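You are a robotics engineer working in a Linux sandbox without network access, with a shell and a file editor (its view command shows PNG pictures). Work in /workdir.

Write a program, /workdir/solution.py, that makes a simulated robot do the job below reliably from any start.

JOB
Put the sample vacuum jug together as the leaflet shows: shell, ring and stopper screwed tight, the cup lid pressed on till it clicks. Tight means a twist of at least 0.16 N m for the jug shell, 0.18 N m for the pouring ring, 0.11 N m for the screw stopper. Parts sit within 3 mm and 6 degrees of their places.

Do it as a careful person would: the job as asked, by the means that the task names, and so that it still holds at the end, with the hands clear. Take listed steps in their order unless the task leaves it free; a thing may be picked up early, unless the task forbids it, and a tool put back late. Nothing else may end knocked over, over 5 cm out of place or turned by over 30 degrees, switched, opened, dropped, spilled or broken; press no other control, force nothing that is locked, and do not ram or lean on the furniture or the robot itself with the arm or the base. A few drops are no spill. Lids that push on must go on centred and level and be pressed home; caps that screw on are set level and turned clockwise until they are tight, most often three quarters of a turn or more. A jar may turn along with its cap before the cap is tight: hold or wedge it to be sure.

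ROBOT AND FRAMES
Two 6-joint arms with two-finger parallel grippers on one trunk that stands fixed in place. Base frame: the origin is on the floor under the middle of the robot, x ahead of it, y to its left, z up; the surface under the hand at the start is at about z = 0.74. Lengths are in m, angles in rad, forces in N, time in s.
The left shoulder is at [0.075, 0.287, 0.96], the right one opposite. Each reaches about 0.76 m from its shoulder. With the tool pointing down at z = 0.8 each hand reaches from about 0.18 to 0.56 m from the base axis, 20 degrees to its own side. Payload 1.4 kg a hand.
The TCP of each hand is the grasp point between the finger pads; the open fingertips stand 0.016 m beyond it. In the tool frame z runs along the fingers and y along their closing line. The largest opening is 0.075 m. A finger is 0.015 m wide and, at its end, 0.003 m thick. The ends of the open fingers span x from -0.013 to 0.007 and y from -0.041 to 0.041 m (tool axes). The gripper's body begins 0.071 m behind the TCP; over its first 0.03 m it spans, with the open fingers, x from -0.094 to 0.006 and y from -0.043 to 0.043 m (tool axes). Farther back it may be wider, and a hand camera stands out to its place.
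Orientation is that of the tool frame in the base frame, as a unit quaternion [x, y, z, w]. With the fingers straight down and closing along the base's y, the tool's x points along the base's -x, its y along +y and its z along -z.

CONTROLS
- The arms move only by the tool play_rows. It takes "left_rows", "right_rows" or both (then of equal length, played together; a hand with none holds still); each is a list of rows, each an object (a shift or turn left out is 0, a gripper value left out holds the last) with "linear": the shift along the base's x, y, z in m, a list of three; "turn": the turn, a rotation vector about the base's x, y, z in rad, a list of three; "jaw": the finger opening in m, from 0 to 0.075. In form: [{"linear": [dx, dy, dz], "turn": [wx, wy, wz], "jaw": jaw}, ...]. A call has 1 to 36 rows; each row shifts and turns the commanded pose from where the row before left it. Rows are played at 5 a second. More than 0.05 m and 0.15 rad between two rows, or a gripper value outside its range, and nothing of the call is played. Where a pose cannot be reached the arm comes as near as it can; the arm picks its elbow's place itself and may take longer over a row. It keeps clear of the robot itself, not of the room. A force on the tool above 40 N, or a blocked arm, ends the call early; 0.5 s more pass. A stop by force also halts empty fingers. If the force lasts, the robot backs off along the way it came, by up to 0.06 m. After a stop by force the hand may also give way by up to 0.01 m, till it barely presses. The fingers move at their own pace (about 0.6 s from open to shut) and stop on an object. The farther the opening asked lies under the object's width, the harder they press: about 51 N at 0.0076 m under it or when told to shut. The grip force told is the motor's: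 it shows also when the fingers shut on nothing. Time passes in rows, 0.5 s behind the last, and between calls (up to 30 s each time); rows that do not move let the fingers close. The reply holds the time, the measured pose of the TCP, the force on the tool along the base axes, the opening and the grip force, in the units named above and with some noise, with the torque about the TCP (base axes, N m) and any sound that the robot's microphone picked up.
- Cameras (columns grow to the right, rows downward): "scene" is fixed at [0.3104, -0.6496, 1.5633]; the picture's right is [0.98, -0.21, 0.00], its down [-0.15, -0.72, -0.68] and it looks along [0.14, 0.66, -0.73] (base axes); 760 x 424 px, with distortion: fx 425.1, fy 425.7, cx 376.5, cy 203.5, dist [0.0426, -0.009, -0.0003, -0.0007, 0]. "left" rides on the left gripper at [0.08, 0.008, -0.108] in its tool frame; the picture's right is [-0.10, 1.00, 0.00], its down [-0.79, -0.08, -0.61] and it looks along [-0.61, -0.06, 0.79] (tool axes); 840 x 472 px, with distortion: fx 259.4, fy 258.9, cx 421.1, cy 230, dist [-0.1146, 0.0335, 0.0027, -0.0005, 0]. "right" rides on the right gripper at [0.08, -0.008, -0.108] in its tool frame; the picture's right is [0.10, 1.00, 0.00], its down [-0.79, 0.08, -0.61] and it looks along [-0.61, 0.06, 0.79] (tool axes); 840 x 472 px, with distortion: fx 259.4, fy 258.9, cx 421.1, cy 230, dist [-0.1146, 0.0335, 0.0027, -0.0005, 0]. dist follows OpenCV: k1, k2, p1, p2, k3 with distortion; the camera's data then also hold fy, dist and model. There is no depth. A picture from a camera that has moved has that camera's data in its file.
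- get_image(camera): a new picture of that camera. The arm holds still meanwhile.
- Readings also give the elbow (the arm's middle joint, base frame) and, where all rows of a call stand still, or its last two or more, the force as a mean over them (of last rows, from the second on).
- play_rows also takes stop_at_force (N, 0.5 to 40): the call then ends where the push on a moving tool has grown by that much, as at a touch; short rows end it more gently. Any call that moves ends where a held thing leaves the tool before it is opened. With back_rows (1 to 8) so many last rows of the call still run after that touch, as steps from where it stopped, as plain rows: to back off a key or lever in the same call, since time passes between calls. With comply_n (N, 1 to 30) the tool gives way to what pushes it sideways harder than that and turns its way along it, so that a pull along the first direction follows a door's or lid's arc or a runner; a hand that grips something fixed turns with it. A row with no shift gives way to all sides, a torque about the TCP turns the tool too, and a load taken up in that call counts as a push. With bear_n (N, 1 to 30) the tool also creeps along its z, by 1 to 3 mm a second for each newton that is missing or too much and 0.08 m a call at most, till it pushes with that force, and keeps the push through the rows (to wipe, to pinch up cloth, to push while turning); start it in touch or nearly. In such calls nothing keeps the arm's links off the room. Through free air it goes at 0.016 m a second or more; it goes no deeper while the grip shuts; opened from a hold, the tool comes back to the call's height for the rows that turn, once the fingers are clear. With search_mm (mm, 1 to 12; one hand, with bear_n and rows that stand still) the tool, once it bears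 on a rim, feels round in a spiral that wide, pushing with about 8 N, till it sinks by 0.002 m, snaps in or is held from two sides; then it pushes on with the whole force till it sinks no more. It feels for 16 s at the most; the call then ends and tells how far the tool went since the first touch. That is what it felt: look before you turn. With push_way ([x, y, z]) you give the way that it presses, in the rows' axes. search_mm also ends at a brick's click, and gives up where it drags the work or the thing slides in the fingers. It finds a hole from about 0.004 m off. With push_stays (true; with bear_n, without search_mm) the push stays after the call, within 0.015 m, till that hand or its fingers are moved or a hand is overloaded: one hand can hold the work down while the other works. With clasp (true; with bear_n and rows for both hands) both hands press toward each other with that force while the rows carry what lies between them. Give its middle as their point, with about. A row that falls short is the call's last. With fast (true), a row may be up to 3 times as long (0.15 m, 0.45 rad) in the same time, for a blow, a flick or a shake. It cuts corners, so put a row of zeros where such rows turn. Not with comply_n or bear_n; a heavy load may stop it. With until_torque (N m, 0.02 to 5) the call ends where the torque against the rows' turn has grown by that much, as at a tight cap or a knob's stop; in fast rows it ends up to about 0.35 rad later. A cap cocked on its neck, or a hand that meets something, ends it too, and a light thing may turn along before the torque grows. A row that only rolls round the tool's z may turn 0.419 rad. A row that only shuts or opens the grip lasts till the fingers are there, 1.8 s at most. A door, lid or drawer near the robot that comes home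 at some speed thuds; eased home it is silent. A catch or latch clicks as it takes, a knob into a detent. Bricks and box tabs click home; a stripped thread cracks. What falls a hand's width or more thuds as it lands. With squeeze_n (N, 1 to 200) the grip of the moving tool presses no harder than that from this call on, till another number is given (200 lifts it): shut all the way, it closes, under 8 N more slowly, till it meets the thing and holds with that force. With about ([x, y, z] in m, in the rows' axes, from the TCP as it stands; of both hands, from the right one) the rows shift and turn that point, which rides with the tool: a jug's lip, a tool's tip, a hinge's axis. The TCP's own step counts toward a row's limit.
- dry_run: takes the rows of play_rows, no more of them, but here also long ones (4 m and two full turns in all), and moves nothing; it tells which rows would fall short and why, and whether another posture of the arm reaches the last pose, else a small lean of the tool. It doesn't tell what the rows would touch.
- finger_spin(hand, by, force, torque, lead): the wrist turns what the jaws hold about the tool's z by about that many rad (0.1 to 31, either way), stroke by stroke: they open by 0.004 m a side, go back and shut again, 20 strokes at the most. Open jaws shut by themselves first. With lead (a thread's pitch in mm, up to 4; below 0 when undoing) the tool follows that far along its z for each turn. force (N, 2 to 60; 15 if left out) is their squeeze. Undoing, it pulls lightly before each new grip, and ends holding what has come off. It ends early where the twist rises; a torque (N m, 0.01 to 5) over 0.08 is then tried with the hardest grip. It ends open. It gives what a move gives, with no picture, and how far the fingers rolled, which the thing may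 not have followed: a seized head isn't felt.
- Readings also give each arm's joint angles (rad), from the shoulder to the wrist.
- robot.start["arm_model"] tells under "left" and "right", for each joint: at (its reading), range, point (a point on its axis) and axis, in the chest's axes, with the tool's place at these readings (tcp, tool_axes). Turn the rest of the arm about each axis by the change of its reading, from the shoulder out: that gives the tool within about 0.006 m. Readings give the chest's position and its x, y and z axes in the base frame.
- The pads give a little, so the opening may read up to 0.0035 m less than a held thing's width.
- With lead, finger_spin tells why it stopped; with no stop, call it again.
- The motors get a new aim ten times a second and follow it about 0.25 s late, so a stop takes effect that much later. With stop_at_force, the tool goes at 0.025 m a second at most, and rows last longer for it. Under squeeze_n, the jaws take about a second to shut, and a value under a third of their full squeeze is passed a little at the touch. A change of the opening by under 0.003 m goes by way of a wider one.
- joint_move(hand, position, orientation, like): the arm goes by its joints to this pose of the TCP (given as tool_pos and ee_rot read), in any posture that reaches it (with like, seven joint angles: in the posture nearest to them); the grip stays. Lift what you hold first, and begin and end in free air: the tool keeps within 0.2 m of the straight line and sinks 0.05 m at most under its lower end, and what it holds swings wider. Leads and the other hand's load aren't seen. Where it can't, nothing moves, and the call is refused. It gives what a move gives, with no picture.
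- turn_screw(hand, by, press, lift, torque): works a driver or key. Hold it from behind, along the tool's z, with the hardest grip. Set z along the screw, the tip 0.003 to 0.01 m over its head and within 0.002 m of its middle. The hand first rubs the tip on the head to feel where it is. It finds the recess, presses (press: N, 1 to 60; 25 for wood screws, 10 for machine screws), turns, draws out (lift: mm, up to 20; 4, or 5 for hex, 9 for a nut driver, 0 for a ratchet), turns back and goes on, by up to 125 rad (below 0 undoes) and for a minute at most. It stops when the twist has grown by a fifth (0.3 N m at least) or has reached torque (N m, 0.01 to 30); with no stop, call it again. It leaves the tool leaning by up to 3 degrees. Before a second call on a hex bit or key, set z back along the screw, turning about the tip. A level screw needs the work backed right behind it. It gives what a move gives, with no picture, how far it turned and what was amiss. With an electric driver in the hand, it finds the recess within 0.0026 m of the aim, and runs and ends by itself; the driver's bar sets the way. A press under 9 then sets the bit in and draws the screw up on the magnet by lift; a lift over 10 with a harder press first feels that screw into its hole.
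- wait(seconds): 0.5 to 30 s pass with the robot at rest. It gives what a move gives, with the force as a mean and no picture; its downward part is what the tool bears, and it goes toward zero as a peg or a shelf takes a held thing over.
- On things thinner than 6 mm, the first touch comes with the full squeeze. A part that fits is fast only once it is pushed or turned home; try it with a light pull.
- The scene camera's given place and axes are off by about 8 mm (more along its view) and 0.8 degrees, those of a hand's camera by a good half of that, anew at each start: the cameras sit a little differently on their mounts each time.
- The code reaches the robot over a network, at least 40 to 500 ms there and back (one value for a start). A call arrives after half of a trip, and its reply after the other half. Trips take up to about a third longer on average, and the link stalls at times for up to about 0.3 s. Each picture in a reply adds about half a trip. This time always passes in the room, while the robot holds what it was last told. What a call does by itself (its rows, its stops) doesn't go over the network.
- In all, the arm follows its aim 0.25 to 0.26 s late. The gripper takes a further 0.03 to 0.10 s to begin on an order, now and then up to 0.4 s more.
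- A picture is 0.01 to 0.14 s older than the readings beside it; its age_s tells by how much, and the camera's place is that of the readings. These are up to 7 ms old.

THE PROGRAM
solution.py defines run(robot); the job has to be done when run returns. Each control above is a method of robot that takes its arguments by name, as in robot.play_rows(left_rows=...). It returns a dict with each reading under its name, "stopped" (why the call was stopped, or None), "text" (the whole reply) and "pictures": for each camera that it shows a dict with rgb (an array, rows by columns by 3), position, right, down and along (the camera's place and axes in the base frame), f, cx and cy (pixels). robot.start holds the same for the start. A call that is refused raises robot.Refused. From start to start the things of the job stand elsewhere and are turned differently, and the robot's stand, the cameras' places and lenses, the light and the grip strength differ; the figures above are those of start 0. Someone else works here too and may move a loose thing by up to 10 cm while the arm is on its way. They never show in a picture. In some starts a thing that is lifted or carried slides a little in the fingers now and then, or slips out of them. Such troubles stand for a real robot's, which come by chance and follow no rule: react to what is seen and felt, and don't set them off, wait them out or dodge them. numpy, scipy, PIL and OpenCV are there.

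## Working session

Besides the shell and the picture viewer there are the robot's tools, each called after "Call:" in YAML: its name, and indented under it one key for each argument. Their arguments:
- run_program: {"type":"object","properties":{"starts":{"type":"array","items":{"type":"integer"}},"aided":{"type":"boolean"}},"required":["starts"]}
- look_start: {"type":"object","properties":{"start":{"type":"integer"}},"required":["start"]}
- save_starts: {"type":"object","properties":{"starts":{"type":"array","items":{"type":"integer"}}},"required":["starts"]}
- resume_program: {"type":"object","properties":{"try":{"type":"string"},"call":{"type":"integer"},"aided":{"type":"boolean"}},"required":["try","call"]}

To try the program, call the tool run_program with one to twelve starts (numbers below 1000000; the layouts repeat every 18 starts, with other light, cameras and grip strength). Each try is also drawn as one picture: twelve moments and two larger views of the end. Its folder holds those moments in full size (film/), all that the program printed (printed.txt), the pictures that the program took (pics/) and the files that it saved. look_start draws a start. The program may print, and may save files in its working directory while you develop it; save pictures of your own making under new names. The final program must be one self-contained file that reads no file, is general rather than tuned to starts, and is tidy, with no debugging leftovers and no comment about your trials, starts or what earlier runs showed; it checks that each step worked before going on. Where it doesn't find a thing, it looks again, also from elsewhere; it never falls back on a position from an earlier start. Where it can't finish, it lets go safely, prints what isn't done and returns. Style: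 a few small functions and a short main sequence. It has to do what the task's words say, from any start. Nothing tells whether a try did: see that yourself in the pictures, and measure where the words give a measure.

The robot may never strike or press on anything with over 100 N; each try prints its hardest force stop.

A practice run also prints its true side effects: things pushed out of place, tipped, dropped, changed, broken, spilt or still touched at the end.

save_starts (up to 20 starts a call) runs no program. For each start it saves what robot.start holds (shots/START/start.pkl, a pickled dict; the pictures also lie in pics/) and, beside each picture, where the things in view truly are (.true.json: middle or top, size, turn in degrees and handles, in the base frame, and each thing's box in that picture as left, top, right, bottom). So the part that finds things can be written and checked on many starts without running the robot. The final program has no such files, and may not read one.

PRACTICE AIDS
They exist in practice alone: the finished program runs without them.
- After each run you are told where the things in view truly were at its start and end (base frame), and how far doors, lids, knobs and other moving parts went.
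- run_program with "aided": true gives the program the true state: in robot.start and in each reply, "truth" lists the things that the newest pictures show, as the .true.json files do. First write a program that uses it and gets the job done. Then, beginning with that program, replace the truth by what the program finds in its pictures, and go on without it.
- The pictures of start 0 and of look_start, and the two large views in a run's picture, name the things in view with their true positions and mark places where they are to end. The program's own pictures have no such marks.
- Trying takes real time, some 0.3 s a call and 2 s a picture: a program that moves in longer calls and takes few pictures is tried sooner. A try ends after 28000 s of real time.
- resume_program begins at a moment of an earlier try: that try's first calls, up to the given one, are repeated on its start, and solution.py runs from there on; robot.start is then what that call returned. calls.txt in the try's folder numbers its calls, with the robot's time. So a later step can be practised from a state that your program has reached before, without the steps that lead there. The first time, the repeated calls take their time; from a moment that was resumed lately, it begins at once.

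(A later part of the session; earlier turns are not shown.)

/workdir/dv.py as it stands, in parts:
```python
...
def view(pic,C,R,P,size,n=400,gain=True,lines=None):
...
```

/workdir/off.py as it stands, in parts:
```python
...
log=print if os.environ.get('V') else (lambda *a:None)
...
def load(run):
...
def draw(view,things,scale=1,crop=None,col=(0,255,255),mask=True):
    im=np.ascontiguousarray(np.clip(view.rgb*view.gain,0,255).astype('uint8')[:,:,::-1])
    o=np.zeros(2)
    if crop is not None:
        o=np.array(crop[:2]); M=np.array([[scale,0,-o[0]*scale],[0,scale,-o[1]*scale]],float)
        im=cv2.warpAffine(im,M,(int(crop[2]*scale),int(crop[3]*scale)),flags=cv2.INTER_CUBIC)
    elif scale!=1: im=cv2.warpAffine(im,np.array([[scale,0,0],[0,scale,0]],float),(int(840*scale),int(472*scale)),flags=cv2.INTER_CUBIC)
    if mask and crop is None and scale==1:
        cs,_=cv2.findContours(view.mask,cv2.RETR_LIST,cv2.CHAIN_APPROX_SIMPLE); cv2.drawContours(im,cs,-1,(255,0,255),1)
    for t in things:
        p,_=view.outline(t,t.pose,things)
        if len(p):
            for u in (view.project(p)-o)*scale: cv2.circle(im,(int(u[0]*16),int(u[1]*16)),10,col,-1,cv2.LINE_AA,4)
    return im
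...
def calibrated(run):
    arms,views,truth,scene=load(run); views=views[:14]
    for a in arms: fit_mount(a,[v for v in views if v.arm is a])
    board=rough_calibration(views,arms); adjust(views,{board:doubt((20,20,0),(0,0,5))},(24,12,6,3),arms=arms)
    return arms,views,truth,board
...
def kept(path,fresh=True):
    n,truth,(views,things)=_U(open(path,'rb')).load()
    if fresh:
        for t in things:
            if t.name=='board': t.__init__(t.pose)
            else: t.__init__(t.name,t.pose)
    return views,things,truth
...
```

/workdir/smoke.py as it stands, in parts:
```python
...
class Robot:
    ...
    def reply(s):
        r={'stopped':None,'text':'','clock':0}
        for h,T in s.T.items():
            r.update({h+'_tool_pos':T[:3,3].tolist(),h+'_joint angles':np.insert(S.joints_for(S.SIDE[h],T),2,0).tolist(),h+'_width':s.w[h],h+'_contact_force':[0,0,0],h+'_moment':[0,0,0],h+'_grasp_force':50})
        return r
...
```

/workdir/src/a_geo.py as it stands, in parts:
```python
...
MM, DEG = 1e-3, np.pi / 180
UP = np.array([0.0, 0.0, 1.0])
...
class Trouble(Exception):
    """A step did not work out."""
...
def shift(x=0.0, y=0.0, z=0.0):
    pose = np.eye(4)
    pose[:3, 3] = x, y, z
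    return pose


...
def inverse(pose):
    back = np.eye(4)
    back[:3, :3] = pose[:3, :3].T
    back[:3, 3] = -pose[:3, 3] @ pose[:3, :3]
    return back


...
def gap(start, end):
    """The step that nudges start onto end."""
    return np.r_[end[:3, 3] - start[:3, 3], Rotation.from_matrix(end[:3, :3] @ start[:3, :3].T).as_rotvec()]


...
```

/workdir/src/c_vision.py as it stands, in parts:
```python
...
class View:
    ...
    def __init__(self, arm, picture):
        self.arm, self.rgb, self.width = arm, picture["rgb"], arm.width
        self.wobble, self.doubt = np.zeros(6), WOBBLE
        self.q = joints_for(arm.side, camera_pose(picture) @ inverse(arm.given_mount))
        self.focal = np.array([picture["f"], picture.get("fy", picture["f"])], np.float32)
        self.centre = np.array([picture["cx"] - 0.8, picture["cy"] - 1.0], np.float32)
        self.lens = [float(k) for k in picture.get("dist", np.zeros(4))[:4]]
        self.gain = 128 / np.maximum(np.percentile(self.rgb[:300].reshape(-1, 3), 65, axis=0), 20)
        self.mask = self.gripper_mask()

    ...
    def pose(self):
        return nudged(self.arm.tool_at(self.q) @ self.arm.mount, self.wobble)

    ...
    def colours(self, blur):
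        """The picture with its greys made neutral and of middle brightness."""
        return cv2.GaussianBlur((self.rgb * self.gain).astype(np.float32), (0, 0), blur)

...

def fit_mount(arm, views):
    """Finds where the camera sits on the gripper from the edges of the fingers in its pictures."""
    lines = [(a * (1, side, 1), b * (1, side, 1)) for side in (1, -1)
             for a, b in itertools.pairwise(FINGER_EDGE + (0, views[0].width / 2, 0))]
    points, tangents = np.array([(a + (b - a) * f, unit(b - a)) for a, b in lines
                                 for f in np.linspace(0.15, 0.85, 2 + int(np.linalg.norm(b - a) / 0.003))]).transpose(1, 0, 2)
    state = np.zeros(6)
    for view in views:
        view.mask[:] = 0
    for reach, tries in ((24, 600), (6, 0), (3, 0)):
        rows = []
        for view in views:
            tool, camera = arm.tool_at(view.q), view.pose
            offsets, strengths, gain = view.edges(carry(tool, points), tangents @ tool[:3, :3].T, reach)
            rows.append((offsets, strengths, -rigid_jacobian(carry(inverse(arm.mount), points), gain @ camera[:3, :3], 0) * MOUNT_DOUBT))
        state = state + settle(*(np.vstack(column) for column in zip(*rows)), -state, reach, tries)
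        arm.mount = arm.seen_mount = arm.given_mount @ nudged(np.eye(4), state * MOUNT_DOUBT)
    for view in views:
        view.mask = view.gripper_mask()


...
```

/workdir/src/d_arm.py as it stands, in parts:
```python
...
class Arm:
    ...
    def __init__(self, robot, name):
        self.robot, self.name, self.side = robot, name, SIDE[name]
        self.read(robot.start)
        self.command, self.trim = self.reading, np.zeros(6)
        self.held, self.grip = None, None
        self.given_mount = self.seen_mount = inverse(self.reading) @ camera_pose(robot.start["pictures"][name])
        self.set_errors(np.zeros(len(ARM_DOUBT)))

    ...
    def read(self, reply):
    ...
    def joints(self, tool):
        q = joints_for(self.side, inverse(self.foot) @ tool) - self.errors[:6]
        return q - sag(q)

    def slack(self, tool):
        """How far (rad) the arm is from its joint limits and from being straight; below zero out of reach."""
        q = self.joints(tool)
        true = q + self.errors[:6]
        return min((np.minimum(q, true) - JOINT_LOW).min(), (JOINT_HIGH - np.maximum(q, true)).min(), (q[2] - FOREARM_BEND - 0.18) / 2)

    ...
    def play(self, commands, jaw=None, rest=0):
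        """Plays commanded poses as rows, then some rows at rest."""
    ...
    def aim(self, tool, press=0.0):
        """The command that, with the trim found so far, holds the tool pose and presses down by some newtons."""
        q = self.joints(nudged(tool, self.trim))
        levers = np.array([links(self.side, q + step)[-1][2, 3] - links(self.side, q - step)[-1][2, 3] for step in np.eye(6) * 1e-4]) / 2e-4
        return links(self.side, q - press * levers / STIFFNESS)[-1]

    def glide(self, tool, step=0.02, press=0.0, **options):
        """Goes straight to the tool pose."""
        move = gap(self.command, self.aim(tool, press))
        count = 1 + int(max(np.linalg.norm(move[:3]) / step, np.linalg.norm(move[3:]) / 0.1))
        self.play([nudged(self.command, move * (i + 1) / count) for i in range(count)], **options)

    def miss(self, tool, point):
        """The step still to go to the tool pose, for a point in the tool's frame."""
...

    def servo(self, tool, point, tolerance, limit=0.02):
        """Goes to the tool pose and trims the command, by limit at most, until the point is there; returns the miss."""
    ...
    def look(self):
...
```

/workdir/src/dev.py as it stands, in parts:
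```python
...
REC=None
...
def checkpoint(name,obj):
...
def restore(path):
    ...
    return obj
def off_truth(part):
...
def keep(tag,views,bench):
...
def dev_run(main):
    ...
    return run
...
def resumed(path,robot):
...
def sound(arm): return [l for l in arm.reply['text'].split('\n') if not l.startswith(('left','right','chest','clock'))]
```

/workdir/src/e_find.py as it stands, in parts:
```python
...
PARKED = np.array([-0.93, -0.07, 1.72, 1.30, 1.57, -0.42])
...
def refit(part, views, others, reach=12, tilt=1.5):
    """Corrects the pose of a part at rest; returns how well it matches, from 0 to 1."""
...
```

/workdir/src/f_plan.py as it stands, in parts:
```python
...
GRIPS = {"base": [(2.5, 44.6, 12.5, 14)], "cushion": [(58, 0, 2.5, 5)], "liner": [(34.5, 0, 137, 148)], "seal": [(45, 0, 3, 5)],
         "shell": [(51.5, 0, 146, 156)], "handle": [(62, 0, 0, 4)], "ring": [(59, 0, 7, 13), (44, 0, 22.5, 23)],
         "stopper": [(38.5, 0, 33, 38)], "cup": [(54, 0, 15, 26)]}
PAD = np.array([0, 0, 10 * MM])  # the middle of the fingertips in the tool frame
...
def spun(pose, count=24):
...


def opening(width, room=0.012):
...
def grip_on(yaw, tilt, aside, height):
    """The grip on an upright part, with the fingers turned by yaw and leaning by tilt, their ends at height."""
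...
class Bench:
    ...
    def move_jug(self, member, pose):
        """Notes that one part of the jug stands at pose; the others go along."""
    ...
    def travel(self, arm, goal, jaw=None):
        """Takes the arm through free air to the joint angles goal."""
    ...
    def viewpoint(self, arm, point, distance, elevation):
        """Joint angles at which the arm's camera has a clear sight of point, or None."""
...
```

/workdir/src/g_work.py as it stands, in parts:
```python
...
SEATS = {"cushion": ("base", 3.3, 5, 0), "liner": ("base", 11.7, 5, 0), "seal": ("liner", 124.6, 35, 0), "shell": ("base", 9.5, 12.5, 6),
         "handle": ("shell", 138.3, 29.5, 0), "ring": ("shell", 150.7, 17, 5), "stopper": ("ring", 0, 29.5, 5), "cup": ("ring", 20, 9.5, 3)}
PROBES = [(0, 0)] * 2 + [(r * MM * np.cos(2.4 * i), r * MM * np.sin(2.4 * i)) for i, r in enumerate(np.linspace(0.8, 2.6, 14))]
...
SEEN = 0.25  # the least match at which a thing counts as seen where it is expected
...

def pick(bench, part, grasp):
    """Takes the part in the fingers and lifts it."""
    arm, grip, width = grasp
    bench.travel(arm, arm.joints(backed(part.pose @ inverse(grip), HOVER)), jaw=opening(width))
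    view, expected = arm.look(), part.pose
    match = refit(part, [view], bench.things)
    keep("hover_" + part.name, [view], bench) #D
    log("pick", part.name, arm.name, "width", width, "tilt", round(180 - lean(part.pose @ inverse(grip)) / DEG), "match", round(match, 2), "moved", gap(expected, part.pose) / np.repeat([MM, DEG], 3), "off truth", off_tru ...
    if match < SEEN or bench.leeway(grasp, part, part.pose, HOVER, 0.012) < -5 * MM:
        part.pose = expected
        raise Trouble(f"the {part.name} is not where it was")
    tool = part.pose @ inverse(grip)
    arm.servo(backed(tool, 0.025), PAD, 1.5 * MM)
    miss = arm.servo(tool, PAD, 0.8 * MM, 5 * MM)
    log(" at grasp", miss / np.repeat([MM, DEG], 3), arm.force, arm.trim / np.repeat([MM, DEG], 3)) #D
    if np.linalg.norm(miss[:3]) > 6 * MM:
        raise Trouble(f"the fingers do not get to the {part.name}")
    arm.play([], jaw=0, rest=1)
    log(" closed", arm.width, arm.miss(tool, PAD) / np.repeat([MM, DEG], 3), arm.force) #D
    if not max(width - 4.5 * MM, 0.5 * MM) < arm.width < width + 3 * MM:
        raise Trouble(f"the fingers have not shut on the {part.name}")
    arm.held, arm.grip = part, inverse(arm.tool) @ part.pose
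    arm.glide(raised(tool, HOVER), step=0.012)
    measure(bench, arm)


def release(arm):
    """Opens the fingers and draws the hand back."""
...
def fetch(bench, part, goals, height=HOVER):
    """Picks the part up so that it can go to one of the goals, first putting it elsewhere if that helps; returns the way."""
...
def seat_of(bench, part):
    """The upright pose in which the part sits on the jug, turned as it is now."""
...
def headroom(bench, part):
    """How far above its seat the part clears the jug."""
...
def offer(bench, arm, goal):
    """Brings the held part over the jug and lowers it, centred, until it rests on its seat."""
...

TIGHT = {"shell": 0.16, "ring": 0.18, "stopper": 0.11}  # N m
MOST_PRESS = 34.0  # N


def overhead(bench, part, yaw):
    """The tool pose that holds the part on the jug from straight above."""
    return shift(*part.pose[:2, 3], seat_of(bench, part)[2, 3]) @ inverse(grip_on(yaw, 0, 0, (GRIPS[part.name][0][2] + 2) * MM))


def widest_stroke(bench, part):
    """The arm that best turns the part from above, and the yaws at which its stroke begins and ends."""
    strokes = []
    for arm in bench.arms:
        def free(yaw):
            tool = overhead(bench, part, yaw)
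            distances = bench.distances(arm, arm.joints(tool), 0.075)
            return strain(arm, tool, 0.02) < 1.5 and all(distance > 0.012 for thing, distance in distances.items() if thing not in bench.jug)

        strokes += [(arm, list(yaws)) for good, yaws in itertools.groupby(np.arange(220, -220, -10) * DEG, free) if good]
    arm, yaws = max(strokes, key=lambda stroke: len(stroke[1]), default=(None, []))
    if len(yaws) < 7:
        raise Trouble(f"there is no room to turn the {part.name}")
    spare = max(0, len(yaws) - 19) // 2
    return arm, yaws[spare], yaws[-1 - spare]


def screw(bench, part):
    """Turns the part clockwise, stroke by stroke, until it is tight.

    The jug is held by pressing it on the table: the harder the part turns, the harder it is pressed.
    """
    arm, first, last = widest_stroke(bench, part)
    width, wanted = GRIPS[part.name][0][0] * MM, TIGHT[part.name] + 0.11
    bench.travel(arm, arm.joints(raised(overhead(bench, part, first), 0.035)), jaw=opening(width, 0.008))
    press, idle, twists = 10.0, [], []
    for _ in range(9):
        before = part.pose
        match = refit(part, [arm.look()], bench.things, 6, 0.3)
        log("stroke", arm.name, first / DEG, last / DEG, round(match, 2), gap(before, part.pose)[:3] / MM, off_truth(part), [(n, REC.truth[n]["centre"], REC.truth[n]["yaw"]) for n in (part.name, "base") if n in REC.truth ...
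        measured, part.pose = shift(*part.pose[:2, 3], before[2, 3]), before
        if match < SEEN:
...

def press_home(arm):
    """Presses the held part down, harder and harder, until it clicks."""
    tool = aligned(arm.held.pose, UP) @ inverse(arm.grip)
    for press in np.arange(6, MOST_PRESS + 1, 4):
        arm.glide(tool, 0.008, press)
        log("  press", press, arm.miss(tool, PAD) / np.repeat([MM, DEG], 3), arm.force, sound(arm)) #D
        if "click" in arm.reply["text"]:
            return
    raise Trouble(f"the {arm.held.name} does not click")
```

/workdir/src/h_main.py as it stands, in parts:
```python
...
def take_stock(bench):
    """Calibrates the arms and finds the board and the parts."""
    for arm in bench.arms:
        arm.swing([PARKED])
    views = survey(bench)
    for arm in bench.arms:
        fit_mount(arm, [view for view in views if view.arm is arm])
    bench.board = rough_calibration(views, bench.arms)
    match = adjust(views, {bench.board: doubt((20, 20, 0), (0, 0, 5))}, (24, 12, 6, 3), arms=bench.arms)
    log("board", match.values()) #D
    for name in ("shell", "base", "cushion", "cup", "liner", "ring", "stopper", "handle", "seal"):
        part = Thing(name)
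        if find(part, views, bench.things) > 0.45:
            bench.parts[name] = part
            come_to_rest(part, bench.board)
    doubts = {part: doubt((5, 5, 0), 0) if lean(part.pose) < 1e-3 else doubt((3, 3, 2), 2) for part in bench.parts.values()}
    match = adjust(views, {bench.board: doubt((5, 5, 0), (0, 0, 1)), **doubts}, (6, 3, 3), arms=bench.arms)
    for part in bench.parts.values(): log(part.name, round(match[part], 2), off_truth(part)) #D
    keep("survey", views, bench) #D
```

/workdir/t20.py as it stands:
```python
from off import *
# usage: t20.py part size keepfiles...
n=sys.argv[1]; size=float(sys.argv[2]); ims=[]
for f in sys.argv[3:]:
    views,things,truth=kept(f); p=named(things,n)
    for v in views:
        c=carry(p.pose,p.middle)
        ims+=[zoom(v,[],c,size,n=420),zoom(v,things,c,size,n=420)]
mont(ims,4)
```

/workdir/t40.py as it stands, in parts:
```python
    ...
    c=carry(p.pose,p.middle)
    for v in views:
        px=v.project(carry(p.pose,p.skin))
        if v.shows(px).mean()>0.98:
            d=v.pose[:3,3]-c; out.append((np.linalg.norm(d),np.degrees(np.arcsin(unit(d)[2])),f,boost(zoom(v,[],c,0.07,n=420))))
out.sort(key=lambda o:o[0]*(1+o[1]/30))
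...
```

```bash
cd /workdir && python3 - <<'E'
import re
p='src/b_things.py'; s=open(p).read()
s=re.sub(r'"shell": \[\(47.5, 0\).*?\(47.5, 104\)\],','"shell": [(47.5, 0), (50.3, 0), (50.3, 104.8), (46.9, 112), (43.5, 119), (30.3, 138.7), (25.8, 138.7), (25.8, 167.4),\n              (23, 168.2), (23, 139), (47.5, 104)],',s,flags=re.S)
s=re.sub(r'"ring": \[\(26.5, 0\).*','"ring": [(26.5, 0), (29.5, 0), (29.5, 20), (22, 20), (20.8, 30), (16.5, 30), (15.6, 16.5), (26.5, 16.5)],',s)
open(p,'w').write(s)
p='src/c_vision.py'; s=open(p).read()
s=s.replace("        self.gain = 128 / np.maximum(np.percentile(self.rgb[:300].reshape(-1, 3), 65, axis=0), 20)\n","")
s=s.replace("(self.rgb * self.gain)","(self.rgb * self.arm.gain)")
s=s.replace('''def fit_mount(arm, views):''','''def balance(arm, views):
    """Finds the gains that make the greys in the arm's pictures neutral and of middle brightness."""
    arm.gain = 128 / np.maximum(np.median([np.percentile(view.rgb[:300], 65, axis=(0, 1)) for view in views], 0), 20)


def fit_mount(arm, views):''')
open(p,'w').write(s)
p='src/d_arm.py'; s=open(p).read()
s=s.replace("self.held, self.grip = None, None\n","self.held, self.grip, self.gain = None, None, np.ones(3)\n")
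open(p,'w').write(s)
p='src/h_main.py'; s=open(p).read()
s=s.replace("        fit_mount(arm, [view for view in views if view.arm is arm])","        own = [view for view in views if view.arm is arm]\n        balance(arm, own)\n        fit_mount(arm, own)")
open(p,'w').write(s)
p='off.py'; s=open(p).read()
s=s.replace("view.rgb*view.gain","view.rgb*view.arm.gain").replace("for a in arms: fit_mount(a,[v for v in views if v.arm is a])","for a in arms: balance(a,[v for v in views if v.arm is a]); fit_mount(a,[v for v in views if v.arm is a])")
s=s.replace("    if fresh:\n","    for v in views:\n        if not hasattr(v.arm,'gain'): balance(v.arm,[v])\n    if fresh:\n")
open(p,'w').write(s)

p='src/f_plan.py'; s=open(p).read()
s=s.replace('"handle": [(62, 0, 0, 4)]','"handle": [(62, 0, 1, 6)]').replace('"stopper": [(38.5, 0, 33, 38)]','"stopper": [(37.5, 0, 32.5, 36)]')
open(p,'w').write(s)

p='src/g_work.py'; s=open(p).read()
s=s.replace('"handle": ("shell", 138.3, 29.5, 0), "ring": ("shell", 150.7, 17, 5), "stopper": ("ring", 0, 29.5, 5), "cup": ("ring", 20, 9.5, 3)}',
 '"handle": ("shell", 139, 29, 0), "ring": ("shell", 152, 16, 7.5), "stopper": ("ring", 1.5, 28.5, 4.5), "cup": ("ring", 20, 10, 3)}')
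i=s.index('TIGHT = {'); j=s.index('def press_home')
s=s[:i]+'''TIGHT = {"shell": 0.16, "ring": 0.18, "stopper": 0.11}  # N m
PRESSES = [10, 16, 22, 28]  # N


def overhead(part, yaw, height=0.0):
    """The tool pose that holds the part on the jug from straight above."""
    return shift(*part.pose[:3, 3]) @ inverse(grip_on(yaw, 0, 0, (GRIPS[part.name][0][2] + 2) * MM + height))


def widest_stroke(bench, part):
    """The arm that best turns the part from above, and the yaws of its stroke."""
    def free(arm, tool):
        distances = bench.distances(arm, arm.joints(tool), 0.075)
        return arm.slack(tool) > 0.06 and all(distance > 0.012 for thing, distance in distances.items() if thing not in bench.jug)

    strokes = [(arm, list(yaws)) for arm in bench.arms for good, yaws in
               itertools.groupby(np.arange(240, -240, -4) * DEG, lambda yaw: free(arm, overhead(part, yaw))) if good]
    arm, yaws = max(strokes, key=lambda stroke: len(stroke[1]), default=(None, []))
    if len(yaws) < 16:
        raise Trouble(f"there is no room to turn the {part.name}")
    return arm, yaws


def centre_on(bench, arm, part):
    """Looks where the part on the jug is now; the jug follows it sideways."""
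    before = part.pose
    match = refit(part, [arm.look()], bench.things, 6, 0.3)
    log("centre", arm.name, round(match, 2), gap(before, part.pose)[:3] / MM, off_truth(part), [(n, REC.truth[n]["centre"], REC.truth[n]["yaw"]) for n in (part.name, "base") if n in REC.truth]) #D
    (x, y, z), part.pose = part.pose[:3, 3], before
    if match < SEEN:
        raise Trouble(f"the {part.name} is not where it was")
    bench.move_jug(part, shift(x, y, before[2, 3]))
    part.pose = shift(x, y, max(z, seat_of(bench, part)[2, 3]))


def roll(arm, part, start, end):
    """Turns the open hand around the part."""
    arm.play([arm.aim(overhead(part, yaw)) for yaw in np.linspace(start, end, 2 + int(abs(end - start) / 0.13))], rest=1)


def stroke(arm, part, yaws, idle, presses):
    """Turns the part through the yaws; returns the yaw reached and the twist at which the part came to a stand.

    The jug is held by pressing it on the table. Whenever it begins to turn along, the next of the presses is taken.
    """
    twists, yaws = [], list(yaws)
    while len(yaws) > 3:
        del yaws[:3 if presses == PRESSES else 1]
        arm.glide(overhead(part, yaws[0]), 0.008, presses[0])
        twists.append(arm.moment[2] - idle)
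        log("  turn", round(yaws[0] / DEG), presses[0], round(twists[-1], 3), arm.miss(overhead(part, yaws[0]), PAD) / np.repeat([MM, DEG], 3), arm.force, sound(arm)) #D
        if arm.miss(overhead(part, yaws[0]), PAD)[2] > 6 * MM:
            break
        twist = np.mean(twists[-3:])
        if len(twists) > 2 and twist > 0.07:
            if twist > TIGHT[part.name] + (0.08 if presses[1:] else 0.03):
                return yaws[0], twist
            if presses[1:]:
                del presses[0], twists[:]
    return yaws[0], 0.0


def screw(bench, part):
    """Turns the part clockwise, stroke by stroke, until it is tight."""
    arm, yaws = widest_stroke(bench, part)
    width, presses, idle = GRIPS[part.name][0][0] * MM, list(PRESSES), []
    yaw = entry = max(yaws, key=lambda yaw: arm.slack(overhead(part, yaw, 0.03)))
    bench.travel(arm, arm.joints(overhead(part, entry, 0.03)), jaw=opening(width, 0.008))
    log("screw", part.name, arm.name, np.array([yaws[0], entry, yaws[-1]]) / DEG) #D
    centre_on(bench, arm, part)
    arm.servo(overhead(part, entry), PAD, 1.5 * MM)
    for _ in range(0, 400, len(yaws)):
        roll(arm, part, yaw, yaws[0])
        centre_on(bench, arm, part)
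        arm.servo(overhead(part, yaws[0]), PAD, 0.8 * MM)
        for yaw in yaws[1:4]:
            arm.glide(overhead(part, yaw))
            idle.append(arm.moment[2])
        grasp_firmly(arm, part, width)
        yaw, twist = stroke(arm, part, yaws[3:], np.mean(idle), presses)
        arm.glide(arm.tool, 0.008)
        arm.play([], jaw=opening(width, 0.007), rest=1)
        if twist:
            break
    log("screwed", part.name, twist, np.mean(idle)) #D
    roll(arm, part, yaw, entry)
    arm.glide(overhead(part, entry, 0.03))
    if not twist:
        raise Trouble(f"the {part.name} does not come tight")
    part.pose = seat_of(bench, part)


'''+s[j:]
s=s.replace('''    arm.play([], jaw=0, rest=1)
    log(" closed", arm.width, arm.miss(tool, PAD) / np.repeat([MM, DEG], 3), arm.force) #D
    if not max(width - 4.5 * MM, 0.5 * MM) < arm.width < width + 3 * MM:
        raise Trouble(f"the fingers have not shut on the {part.name}")
''','''    grasp_firmly(arm, part, width)
''')
s=s.replace('''def pick(bench, part, grasp):''','''def grasp_firmly(arm, part, width):
    arm.play([], jaw=0, rest=1)
    log(" closed", arm.width, arm.force) #D
    if not max(width - 4.5 * MM, 0.5 * MM) < arm.width < width + 3 * MM:
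        raise Trouble(f"the fingers have not shut on the {part.name}")


def pick(bench, part, grasp):''')
s=s.replace("np.arange(6, MOST_PRESS + 1, 4)","np.arange(4, 35, 3)")
open(p,'w').write(s)
E
cat > e11.py <<'E'
def main(robot):
    bench=resumed('/workdir/runs/012_start25/ck_stopper_on.pkl',robot)
    sv,_=restore('/workdir/runs/010_start25/keep/032_survey.pkl'); REC.n=782
    for a in bench.arms: balance(a,[v for v in sv if v.arm.name==a.name])
    arm=bench.arms[0]; part=bench.parts['stopper']; arm.held=part
    release(arm); bench.jug.append(part); refit(part,[arm.look()],bench.things)
    bench.travel(arm,PARKED)
    screw(bench,part)
    for a in bench.arms: bench.travel(a,PARKED)
    checkpoint('stopper',bench)
    n='cup'; part=bench.parts[n]
    way=fetch(bench,part,spun(seat_of(bench,part)),headroom(bench,part)); arm=way.grasp.arm
    offer(bench,arm,way.goal)
    checkpoint(n+'_on',bench)
    try: press_home(arm)
    except Trouble as t: log(t)
    log(arm.reply['text'],[k for k in arm.reply])
    release(arm); bench.jug.append(part)
    vs=[arm.look()]; log('check',refit(part,vs,bench.things),off_truth(part),REC.truth[n],gap(seat_of(bench,part),part.pose)/np.repeat([MM,DEG],3)); keep('done_'+n,vs,bench)
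    c=part.pose[:3,3]-0.03*UP
    for d,el in ((0.15,0.2),(0.2,0.5),(0.2,1.1)):
        q=bench.viewpoint(arm,c,d,el)
        if q is not None:
            bench.travel(arm,q); keep('end',[arm.look()],bench)
    bench.travel(arm,PARKED); log(REC.truth)
run=dev_run(main)
E
./build.sh e11.py && cat smoke.py && tail -3 runs/012_start25/calls.txt && grep -n "^78[0-3]" runs/012_start25/calls.txt | cut -c1-150
```

```text
# runs solution.py against a crude kinematic stand-in, only to catch crashes. usage: smoke.py RUN CALL
import sys,os,pickle,numpy as np,glob
sys.path.insert(0,'/workdir')
os.makedirs('/tmp/smoke',exist_ok=True); os.chdir('/tmp/smoke')
import solution as S
from scipy.spatial.transform import Rotation
start,calls=pickle.load(open(f'/workdir/runs/{sys.argv[1]}/rec.pkl','rb'))
n=int(sys.argv[2]); last=start
for c in calls[:n]:
    if 'left_tool_pos' in c[2]: last=c[2]
pics=pickle.load(open('/workdir/shots/0/start.pkl','rb'))['pictures']
class Robot:
    Refused=type('Refused',(Exception,),{})
    def __init__(s):
        s.start=start; s.T={h:S.links(S.SIDE[h],np.delete(last[h+'_joint angles'],2))[-1] for h in S.SIDE}; s.w={h:last[h+'_width'] for h in S.SIDE}
        st=pickle.load(open('/workdir/shots/0/start.pkl','rb'))
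        s.M={h:S.inverse(S.links(S.SIDE[h],np.delete(st[h+'_joint angles'],2))[-1])@S.camera_pose(pics[h]) for h in S.SIDE}
    def reply(s):
        r={'stopped':None,'text':'','clock':0}
        for h,T in s.T.items():
            r.update({h+'_tool_pos':T[:3,3].tolist(),h+'_joint angles':np.insert(S.joints_for(S.SIDE[h],T),2,0).tolist(),h+'_width':s.w[h],h+'_contact_force':[0,0,0],h+'_moment':[0,0,0],h+'_grasp_force':50})
        return r
    def play_rows(s,**k):
        for h in S.SIDE:
            rows=k.get(h+'_rows') or []
            assert len(rows)<=36
            for r in rows:
                st=np.r_[r.get('linear',[0,0,0]),r.get('turn',[0,0,0])]
                assert np.linalg.norm(st[:3])<=0.05 and np.linalg.norm(st[3:])<=0.15,st
                s.T[h]=S.nudged(s.T[h],st.astype(float))
                if 'jaw' in r: s.w[h]=r['jaw'] or 0.04
        import json; json.dumps(k)
        return s.reply()
    def wait(s,seconds): return s.reply()
    def get_image(s,camera):
        p=dict(pics[camera]); p['rgb']=p['rgb']*0+100
        if camera!='scene':
            C=s.T[camera]@s.M[camera]; p.update(position=C[:3,3],right=C[:3,0],down=C[:3,1],along=C[:3,2])
        return {'pictures':{camera:p}}
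S.run(Robot()); out=open('out.txt').read().split('\n'); print(len(out)); print('\n'.join(l[:200] for l in out[-int(sys.argv[3]) if len(sys.argv)>3 else -6:]))
785 998.4 s play_rows
786 998.5 s get_image
787 1002.8 s play_rows
780:780 992.8 s play_rows
781:781 993.6 s play_rows
782:782 994.5 s play_rows
783:783 995.4 s play_rows
```

```bash
cd /workdir && python3 smoke.py 012_start25 308 12; ls runs/*/rec.pkl | head -20
```

```text
EXC
17
         ~~~~^^^^^^^
  File "/workdir/solution.py", line 1475, in main
    screw(bench,part)
    ~~~~~^^^^^^^^^^^^
  File "/workdir/solution.py", line 1330, in screw
    centre_on(bench, arm, part)
    ~~~~~~~~~^^^^^^^^^^^^^^^^^^
  File "/workdir/solution.py", line 1291, in centre_on
    raise Trouble(f"the {part.name} is not where it was")
solution.Trouble: the stopper is not where it was


runs/004_start0/rec.pkl
runs/004_start11/rec.pkl
runs/004_start14/rec.pkl
runs/004_start7/rec.pkl
runs/005_start20/rec.pkl
runs/006_start20/rec.pkl
runs/007_start20/rec.pkl
runs/008_start25/rec.pkl
runs/009_start25/rec.pkl
runs/010_start25/rec.pkl
runs/011_start25/rec.pkl
runs/012_start25/rec.pkl
```

```bash
cd /workdir && python3 - <<'E'
s=open('smoke.py').read()
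s=s.replace("S.run(Robot())","""S.adjust=lambda views,doubts,*a,**k:{t:0.6 for t in doubts}
S.colour_share=lambda *a:1
def gf(arm,part,width): arm.play([],jaw=width,rest=1); R.closed=R.calls
S.grasp_firmly=gf
R=Robot(); R.calls=0; R.closed=0
_rep=R.reply
def rep():
    r=_rep(); R.calls+=1
    if R.calls%90>70:
        for h in S.SIDE: r[h+'_moment']=[0,0,0.1+0.02*(R.calls%90-70)]
        r['text']='click'
    return r
R.reply=rep
S.run(R)""")
open('smoke.py','w').write(s)
E
python3 smoke.py 012_start25 308 3000 | grep -v "turn\|sink" | cut -c1-200 | tail -40
```

```text
EXC
29
[788] screw stopper left [  64.   60. -172.]
[789] centre left 0.6 [0. 0. 0.] [-115.598 -192.736  172.054] lean 2.8/0 age 757 [('stopper', [0.383, 0.196, 0.763], 46.0), ('base', [0.555, 0.27, 0.76], -90.0)]
[794] centre left 0.6 [0. 0. 0.] [-114.953 -193.582  172.076] lean 0.0/0 age 762 [('stopper', [0.383, 0.196, 0.763], 46.0), ('base', [0.555, 0.27, 0.76], -90.0)]
[805] centre left 0.6 [0. 0. 0.] [-114.953 -193.582  172.076] lean 0.0/0 age 773 [('stopper', [0.383, 0.196, 0.763], 46.0), ('base', [0.555, 0.27, 0.76], -90.0)]
[815] centre left 0.6 [0. 0. 0.] [-114.953 -193.582  172.076] lean 0.0/0 age 783 [('stopper', [0.383, 0.196, 0.763], 46.0), ('base', [0.555, 0.27, 0.76], -90.0)]
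[825] centre left 0.6 [0. 0. 0.] [-114.953 -193.582  172.076] lean 0.0/0 age 793 [('stopper', [0.383, 0.196, 0.763], 46.0), ('base', [0.555, 0.27, 0.76], -90.0)]
[835] centre left 0.6 [0. 0. 0.] [-114.953 -193.582  172.076] lean 0.0/0 age 803 [('stopper', [0.383, 0.196, 0.763], 46.0), ('base', [0.555, 0.27, 0.76], -90.0)]
[845] centre left 0.6 [0. 0. 0.] [-114.953 -193.582  172.076] lean 0.0/0 age 813 [('stopper', [0.383, 0.196, 0.763], 46.0), ('base', [0.555, 0.27, 0.76], -90.0)]
[855] centre left 0.6 [0. 0. 0.] [-114.953 -193.582  172.076] lean 0.0/0 age 823 [('stopper', [0.383, 0.196, 0.763], 46.0), ('base', [0.555, 0.27, 0.76], -90.0)]
[863] screwed stopper 0.0 0.0
[865] Traceback (most recent call last):
  File "/workdir/solution.py", line 1456, in run
    try: main(robot)
         ~~~~^^^^^^^
  File "/workdir/solution.py", line 1475, in main
    screw(bench,part)
    ~~~~~^^^^^^^^^^^^
  File "/workdir/solution.py", line 1349, in screw
    raise Trouble(f"the {part.name} does not come tight")
solution.Trouble: the stopper does not come tight
```

Call:
resume_program:
  try: "012_start25"
  call: 782
  aided: true

```text
start 25: the program ran to its end; ended at 1259 s after 203 calls; force stops 0; side effects: none; picture: runs/013_start25/film.png
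truly, at the start (base frame, m): rubber cushion middle [0.503, 0.443, 0.755], turned 50.0 degrees; silvered glass liner middle [0.604, 0.383, 0.829], turned -171.0 degrees; neck seal middle [0.52, -0.104, 0.755], turned 11.0 degrees; jug handle middle [0.63, -0.086, 0.763], turned 77.0 degrees; jug shell middle [0.47, 0.638, 0.833], turned -143.0 degrees; pouring ring middle [0.356, 0.331, 0.755], turned 169.0 degrees; screw stopper middle [0.383, 0.196, 0.763], turned 46.0 degrees; cup lid middle [0.476, 0.07, 0.766], turned 170.0 degrees; tea towel middle [0.373, -0.247, 0.78], its own corners [[0.345, -0.214, 0.745], [0.468, -0.292, 0.745], [0.437, -0.208, 0.745], [0.272, -0.221, 0.745]], 17% lying open; jug base middle [0.555, 0.27, 0.76], turned -90.0 degrees; blue towel tub middle [0.39, -0.265, 0.767], turned -90.0 degrees; grey work board middle [0.605, 0.27, 0.8], turned -90.0 degrees
truly, at the end (base frame, m): jug handle middle [0.265, -0.011, 0.851], turned -91.0 degrees; jug shell middle [0.265, 0.017, 0.834], turned 26.0 degrees; pouring ring middle [0.265, 0.017, 0.917], turned 40.0 degrees; cup lid middle [0.265, 0.017, 0.939], turned 139.0 degrees; tea towel middle [0.373, -0.247, 0.78], its own corners [[0.345, -0.214, 0.745], [0.468, -0.292, 0.745], [0.437, -0.208, 0.745], [0.272, -0.221, 0.745]], 17% lying open; blue towel tub middle [0.39, -0.265, 0.767], turned -90.0 degrees
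```

```bash
cd /workdir; cut -c1-200 runs/013_start25/out.txt | awk '!/turn/ || NR%3==0 || $5>0.07'
```

```text
[788] screw stopper left [  64.   60. -172.]
[789] centre left 0.68 [ 0.631  2.054 -0.624] [0.603 1.369 0.498] lean 1.2/0 age 0 [('stopper', [0.264, 0.008, 0.931], 45.0), ('base', [0.264, 0.008, 0.751], -51.0)]
[792] centre left 0.57 [0.315 0.599 0.473] [0.817 1.722 0.975] lean 0.2/0 age 0 [('stopper', [0.264, 0.008, 0.931], 45.0), ('base', [0.264, 0.008, 0.751], -51.0)]
[798]  closed 0.0354 [-0.29 -0.19 -0.17]
[800]   turn 28 10 0.037 [-0.492 -0.903  1.154  0.108  0.044 -0.325] [-1.  -0.8  7.3] []
[803]   turn -8 10 0.027 [ 0.474  0.54   1.051  0.132  0.089 -0.343] [ 1.3 -1.6  9.3] []
[806]   turn -44 10 0.017 [-0.107  0.387  1.124  0.302 -0.253 -0.59 ] [-0.3 -0.8 10.4] []
[807]   turn -56 10 0.077 [-0.384 -0.265  1.595  0.45  -0.21  -0.613] [-1.3 -0.2  9. ] []
[809]   turn -80 10 0.047 [ 1.293  1.492  1.424  0.249 -0.316 -0.495] [-0.1 -2.8  9.9] []
[812]   turn -116 10 0.027 [ 1.144  0.756  1.959  0.17  -0.725 -0.575] [-0.8 -0.8 10.2] []
[815]   turn -152 10 0.047 [ 1.378  0.111  2.234 -0.059 -0.891 -0.598] [-1.1 -0.8  9.6] []
[820] centre left 0.62 [-0.76   1.247 -1.863] [-0.937  1.965  0.112] lean 0.2/0 age 0 [('stopper', [0.265, 0.009, 0.93], -170.0), ('base', [0.265, 0.009, 0.751], -52.0)]
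[826]  closed 0.0356 [ 0.26 -0.28 -0.15]
[829]   turn 16 10 0.063 [ 1.21   0.123  1.733  0.187  0.271 -0.291] [-0.4  0.2  9.2] []
[832]   turn -20 10 -0.007 [ 0.818  0.372  1.663  0.219 -0.052 -0.597] [-0.2 -0.6  9.7] []
[835]   turn -56 10 0.003 [ 1.165  0.361  2.144  0.126  0.058 -0.615] [0.3 0.2 9.7] []
[838]   turn -92 10 0.013 [ 1.099  0.539  2.118  0.144 -0.502 -0.695] [ 0.  -0.7  9.8] []
[841]   turn -128 10 0.043 [ 0.22  -0.19   2.608  0.108 -0.491 -0.77 ] [ 0.1 -0.8 10. ] []
[844]   turn -164 10 0.043 [ 1.501  0.486  2.796 -0.313 -0.241 -0.505] [ 2.  -0.6 10.2] []
[848] centre left 0.6 [-0.045  0.674 -1.857] [0.017 1.634 0.255] lean 0.2/0 age 0 [('stopper', [0.264, 0.01, 0.928], -26.0), ('base', [0.264, 0.01, 0.751], -52.0)]
[855]  closed 0.0354 [ 0.16 -0.26  0.96]
[856]   turn 40 10 -0.014 [ 1.633  0.984 -1.53  -0.024  0.389 -0.07 ] [ 0.6 -1.1 10.1] []
[859]   turn 4 10 0.016 [ 1.714  0.947 -1.174  0.28   0.13  -0.659] [ 0.8 -0.4 10.3] []
[862]   turn -32 10 0.036 [ 1.431  0.178 -0.574  0.403 -0.052 -0.906] [-0.1  1.1  8.8] []
[865]   turn -68 10 0.016 [ 0.637 -0.428 -0.679  0.204 -0.295 -0.757] [ 1.2 -1.8 10.6] []
[868]   turn -104 10 0.026 [ 1.201  0.129 -0.239 -0.079 -0.48  -0.608] [ 1.1 -1.1  9.7] []
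[871]   turn -140 10 0.006 [ 0.279 -0.317  0.169 -0.071 -0.382 -0.682] [-0.4 -0.1  8.5] []
[877] centre left 0.56 [ 0.291  0.932 -2.419] [ 0.273  2.539 -0.164] lean 0.1/0 age 0 [('stopper', [0.264, 0.01, 0.926], 119.0), ('base', [0.264, 0.01, 0.751], -53.0)]
[885]  closed 0.0354 [-0.04  0.11  0.22]
[887]   turn 28 10 0.036 [-0.37  -0.905  1.128  0.091  0.331 -0.381] [-0.7 -0.8  9.5] []
[890]   turn -8 10 0.066 [ 0.218  0.384  1.104  0.222  0.083 -1.316] [-1.  -0.6  8.6] []
[893]   turn -44 10 0.166 [ 0.943 -2.311  1.22   0.015 -0.322 -1.511] [-1.2  1.2  8.7] []
[894]   turn -48 16 0.146 [ 0.777 -2.388  2.054 -0.128 -0.132 -1.901] [ 0.2  0.5 14.5] []
[895]   turn -52 16 0.166 [ 1.027 -2.6    2.136 -0.048 -0.56  -2.123] [-0.5  0.4 11.6] []
[896]   turn -56 16 0.196 [ 0.666 -2.477  2.074 -0.157 -0.417 -2.284] [-0.3  0.8 13.1] []
[897]   turn -60 22 0.196 [ 0.706 -2.271  2.6   -0.376 -0.411 -2.677] [ 0.4  0.7 19. ] []
[898]   turn -64 22 0.236 [ 1.176 -2.436  2.514 -0.372 -0.534 -2.782] [ 0.  -0.8 18.9] []
[899]   turn -68 22 0.276 [ 0.847 -2.712  2.624 -0.414 -0.69  -2.717] [-1.8  1.  17.5] []
[901] screwed stopper 0.23583333333333334 0.004166666666666667
[905] checkpoint stopper
[905] plan cup 2000 3 0.22
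[907] pick cup left width 0.054 tilt 22 match 0.51 moved [-0.242  0.873 -0.212 -0.529 -0.369  0.   ] off truth [-0.039  0.852 -0.214] lean 0.6/0 age 0
[918]  at grasp [ 0.34  -0.152  0.281 -0.016 -0.468 -0.115] [ 0.2  0.5 -0.3] [1.503 0.157 2.446 0.205 0.133 0.222]
[919]  closed 0.0528 [ 0.07 -0.02  0.08]
[921]  measure cup 0.52 [ 0.033 -0.428  0.439  0.364  1.332 -0.018] off truth [0.699 0.818 0.221] lean 1.4/0 age 0
[923]  measure cup 0.62 [ 0.137  0.572 -0.005 -0.552 -0.957  0.006] off truth [-1.061  1.524 -0.245] lean 0.9/1 age 0
[923]  measure ring 0.53 [-2.211  6.614 -0.919 -0.076  0.027  0.   ] off truth [-0.427  0.544  0.468] lean 0.4/0 age 0
[929]  measure cup 0.54 [-0.347 -0.185  0.417 -0.131 -0.04   0.   ] off truth [0.157 2.335 0.711] lean 0.1/0 age 0
[929]  measure ring 0.6 [ 0.974  0.8   -0.064 -0.116  0.068  0.   ] off truth [0.565 1.374 0.404] lean 0.4/0 age 0
[930]   sink 18.5 [ -0.118  -0.496 -19.023  -0.069  -0.069  -0.074] [-1.2  0.5  0.3] [0.01 0.01 0.01]
[931]   sink 16.2 [ -0.613  -0.229 -17.112   0.093   0.096   0.036] [-0.1  0.1  0.2] [-0.01  0.01  0.02]
[932]   sink 14.2 [ -0.399  -0.567 -14.821   0.071   0.029  -0.071] [ 0.1 -0.9 -0.3] [ 0.04 -0.01  0.02]
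[933]   sink 14.2 [ -0.399  -0.567 -14.821   0.071   0.029  -0.071] [ 0.4  0.1 -0.4] [-0.04  0.    0.02]
[934]   sink 14.2 [ -0.093  -0.274 -14.815   0.071   0.027   0.043] [ 0.  -0.2 -0.4] [-0.01  0.01  0.02]
[935]   sink 12.7 [  0.015   0.086 -14.01    0.023  -0.004   0.043] [-0.3 -0.6  0.8] [ 0.01  0.   -0.05]
[936]   sink 11.2 [  0.078   0.419 -12.802   0.116   0.059   0.159] [-0.6  0.   0.7] [-0.01 -0.03  0.  ]
[937]   sink 9.7 [ -0.49    0.686 -11.695   0.255   0.16    0.046] [-1.1 -0.1 -0.3] [0.03 0.01 0.02]
[938]   sink 9.7 [  0.403  -0.688 -10.024  -0.023  -0.037   0.042] [ 0.1 -0.2  0. ] [ 0.03 -0.02  0.01]
[939]   sink 9.7 [ 0.304 -0.687 -9.924 -0.022 -0.038  0.042] [-0.4 -0.5  0.1] [ 0.    0.02 -0.02]
[940]   sink 9.7 [ 0.304 -0.687 -9.924 -0.022 -0.038  0.042] [ 0.   0.8 -0.1] [-0.02  0.   -0.01]
[941]   sink 9.7 [ 0.304 -0.687 -9.924 -0.022 -0.038  0.042] [ 0.1  0.4 -1. ] [ 0.   -0.02 -0.02]
[942]   sink 8.2 [-0.388  0.534 -9.599  0.208  0.127  0.045] [-0.1 -0.1 -0.4] [-0.05  0.01 -0.03]
[943]   sink 6.7 [-0.298  0.756 -9.494  0.256  0.157  0.161] [ 0.9 -0.1  0.7] [ 0.03  0.06 -0.01]
[944]   sink 5.2 [-0.292  0.628 -9.297  0.208  0.128  0.045] [-1.1  0.2  1.4] [ 0.01 -0.02  0.02]
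[945]   sink 3.2 [-0.04   0.658 -8.804  0.27   0.04   0.087] [-0.5  0.1  2.5] [0.07 0.07 0.  ]
[945]  rests cup 0 8.803875823083839
[948]  measure cup 0.53 [-0.08  -0.048  0.012  0.142 -0.024 -0.   ] off truth [0.07  2.105 0.125] lean 0.0/0 age 0
[948]  measure ring 0.66 [ 0.067 -0.344  0.147 -0.086  0.018 -0.   ] off truth [0.636 1.053 0.55 ] lean 0.5/0 age 0
[949]   sink 17.9 [ -0.25    1.581 -20.244   0.194   0.164   0.118] [1.5 0.1 0. ] [0.   0.02 0.03]
[950]   sink 15.4 [ -0.483  -0.071 -16.68   -0.034  -0.002   0.   ] [-0.1 -0.3 -0.5] [ 0.03 -0.02 -0.01]
[951]   sink 13.4 [ -0.139   0.148 -14.772   0.057   0.066   0.001] [ 0.3 -0.1  0.4] [0.02 0.01 0.04]
[952]   sink 11.9 [ -0.114  -0.021 -13.178  -0.035   0.      0.   ] [0.2 0.2 0.6] [0.04 0.   0.  ]
[953]   sink 10.4 [ -0.225   0.06  -11.577  -0.035  -0.      0.   ] [-0.3 -0.6  0.6] [ 0.    0.   -0.01]
[954]   sink 8.9 [-0.234 -0.656 -9.691 -0.033 -0.002  0.   ] [-0.7  0.  -0.9] [0.03 0.   0.  ]
[955]   sink 8.9 [ 0.061 -0.463 -9.686 -0.034  0.     0.   ] [ 0.2 -0.8  0.4] [ 0.02  0.02 -0.01]
[956]   sink 7.4 [ 0.328  0.279 -9.769  0.057  0.066  0.116] [ 0.7 -0.9  0.7] [-0.04  0.01 -0.01]
[957]   sink 5.9 [-0.05  -0.28  -8.283 -0.035  0.     0.   ] [0.5 1.6 0.1] [0.02 0.02 0.02]
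[958]   sink 4.4 [-0.166  0.131 -7.176  0.012  0.03   0.115] [-0.6  0.9 -0.1] [0.02 0.02 0.02]
[959]   sink 2.4 [ 0.008 -0.093 -5.379  0.011  0.034  0.001] [-0.5 -0.9  0.4] [ 0.02 -0.04 -0.05]
[960]   sink 0.4 [-0.186 -0.44  -3.088 -0.034 -0.     0.   ] [ 0.7 -0.5 -0.5] [0.01 0.01 0.  ]
[961]   sink -1.6 [ 0.07   0.082 -1.376  0.058  0.065  0.116] [ 1.  -0.8  1.4] [0.04 0.   0.02]
[962]   sink -3.6 [-0.241  0.279 -1.073  0.056  0.067  0.002] [-0.7  0.1  3.4] [0.04 0.02 0.01]
[963]   sink -5.6 [-0.255  0.32  -0.977  0.306  0.11   0.046] [-1.   0.5  4.2] [ 0.08  0.02 -0.03]
[963]  rests cup 1 0.9768646997992958
[963] checkpoint cup_on
[964]   press 4 [ 0.479 -0.281 -0.012 -0.067 -0.153 -0.006] [-0.6  0.7  3. ] []
[965]   press 7 [ 0.524 -0.287  0.372 -0.124 -0.368  0.107] [-0.6  0.3  6.6] []
[966]   press 10 [ 1.133 -0.428  0.966 -0.312 -0.498  0.104] [ 0.1 -0.5  9.2] []
[967]   press 13 [ 1.641 -0.556  1.762 -0.405 -0.565  0.216] [ 0.5  0.8 11.9] []
[968]   press 16 [ 1.857 -1.659  2.736 -0.409 -0.651  0.249] [-0.4 -1.1 12.5] ['heard: snap']
[969]   press 19 [ 2.476 -1.91   3.124 -0.689 -0.848  0.244] [-0.9 -0.2 16.6] []
[970]   press 22 [ 3.094 -2.35   3.911 -0.874 -0.981  0.355] [-0.8  0.5 20.3] []
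[971]   press 25 [ 4.32  -3.553  6.579 -1.314 -1.244  0.569] [-1.8 -0.1 21.2] []
[972]   press 28 [ 4.45  -4.106  9.145 -1.543 -1.607  0.393] [-0.6 -0.6 23.2] []
[973]   press 31 [ 4.753 -4.427  9.438 -1.645 -1.663  0.379] [-0.6 -2.1 26. ] []
[974]   press 34 [ 4.755 -4.643 10.035 -1.713 -1.663  0.485] [-0.1 -0.6 29.9] []
[974] the cup does not click
[974] clock: 1237.3
left_tool_pos: [0.2599, 0.0177, 0.9489]
left_ee_rot: [0.473, 0.863, -0.086, 0.158]
left_contact_force: [-0.1, -0.6, 29.9]
left_moment: [-0.15, -0.24, -0.02]
left_width: 0.0528
left_grasp_force: 59.0
left_joint angles: [0.953, 0.122, 0.0, 1.819, 0.84, 1.553, -0.049]
left_elbow: [0.0902, 0.258, 1.222]
right_tool_pos: [0.199, -0.5176, 1.0198]
right_ee_rot: [0.25, 0.964, -0.06, 0.074]
right_contact_force: [0.7, 0.2, 0.3]
right_moment: [0.01, 0.0, 0.03]
right_width: 0.0708
right_grasp_force: 0.1
right_joint angles: [-0.93, -0.066, 0.0, 1.719, 1.299, 1.571, -0.424]
right_elbow: [0.0621, -0.302, 1.223]
left joints allow a turn about the tool's z of: [2.094, -2.094]
chest position: [-0.0002, 0.0001, 0.96]
chest axes: [[1.0, 0.0, 0.0003], [0.0, 1.0, 0.0], [-0.0003, 0.0, 1.0]] ['stopped', 'text', 'clock', 'left_tool_pos', 'left_ee_rot', 'left_contact_force', 'left_moment', 'left_width', 'left_grasp_force
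[978] check 0.5199561564127604 [0.278 1.756 0.501] lean 0.8/0 age 0 {'name': 'cup lid', 'centre': [0.265, 0.017, 0.939], 'size': [0.054, 0.054, 0.034], 'yaw': 139.0, 'tilt': 0, 'foot_top_z': [0.922, 0
[985] {'cushion': {'name': 'rubber cushion', 'centre': [0.503, 0.443, 0.755], 'size': [0.058, 0.058, 0.013], 'yaw': 50.0, 'tilt': 0, 'foot_top_z': [0.749, 0.762], 'call': 32}, 'liner': {'name': 'silve
```

```bash
cd /workdir
python3 - <<'E'
import pickle
s,log=pickle.load(open('runs/013_start25/rec.pkl','rb'))
for i,(n,k,r) in enumerate(log):
    if 'heard' in r.get('text',''): print(i,{a:b for a,b in r.items() if not a.startswith(('left','right','chest','text','truth'))})
for n,k,r in log[::-1]:
    if r.get('truth') and len(r['truth'])>3:
        for t in r['truth'][:6]: print(t)
        break
E
ls runs/013_start25/keep; K=runs/013_start25/keep; python3 t20.py cup 0.12 $K/9{07,29,48,78}* $K/*end*
```

```text
185 {'stopped': None, 'clock': 1230.9, 'heard': 'snap', 'pictures': {}}
{'name': 'jug handle', 'centre': [0.265, -0.011, 0.851], 'size': [0.118, 0.062, 0.105], 'yaw': -91.0, 'tilt': 0, 'foot_top_z': [0.799, 0.904]}
{'name': 'jug shell', 'centre': [0.265, 0.017, 0.834], 'size': [0.101, 0.101, 0.168], 'yaw': 26.0, 'tilt': 0, 'foot_top_z': [0.75, 0.918]}
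{'name': 'pouring ring', 'centre': [0.265, 0.017, 0.917], 'size': [0.059, 0.059, 0.03], 'yaw': 40.0, 'tilt': 0, 'foot_top_z': [0.902, 0.932]}
{'name': 'screw stopper', 'centre': [0.265, 0.017, 0.925], 'size': [0.038, 0.038, 0.046], 'yaw': 2.0, 'tilt': 0, 'foot_top_z': [0.902, 0.948]}
{'name': 'cup lid', 'centre': [0.265, 0.017, 0.939], 'size': [0.054, 0.054, 0.034], 'yaw': 139.0, 'tilt': 0, 'foot_top_z': [0.922, 0.956]}
{'name': 'tea towel', 'centre': [0.373, -0.247, 0.78], 'corners': [[0.453, -0.217, 0.745], [0.251, -0.212, 0.789], [0.243, -0.235, 0.797], [0.492, -0.275, 0.756]], 'top_z': 0.832, 'own_corners': [[0.345, -0.214, 0.745], [0.468, -0.292, 0.745], [0.437, -0.208, 0.745], [0.272, -0.221, 0.745]], 'lies_open': 0.17}
907_hover_cup.pkl
921_measure_cup.pkl
923_measure_cup.pkl
929_measure_cup.pkl
948_measure_cup.pkl
978_done_cup.pkl
980_end.pkl
982_end.pkl
984_end.pkl
```

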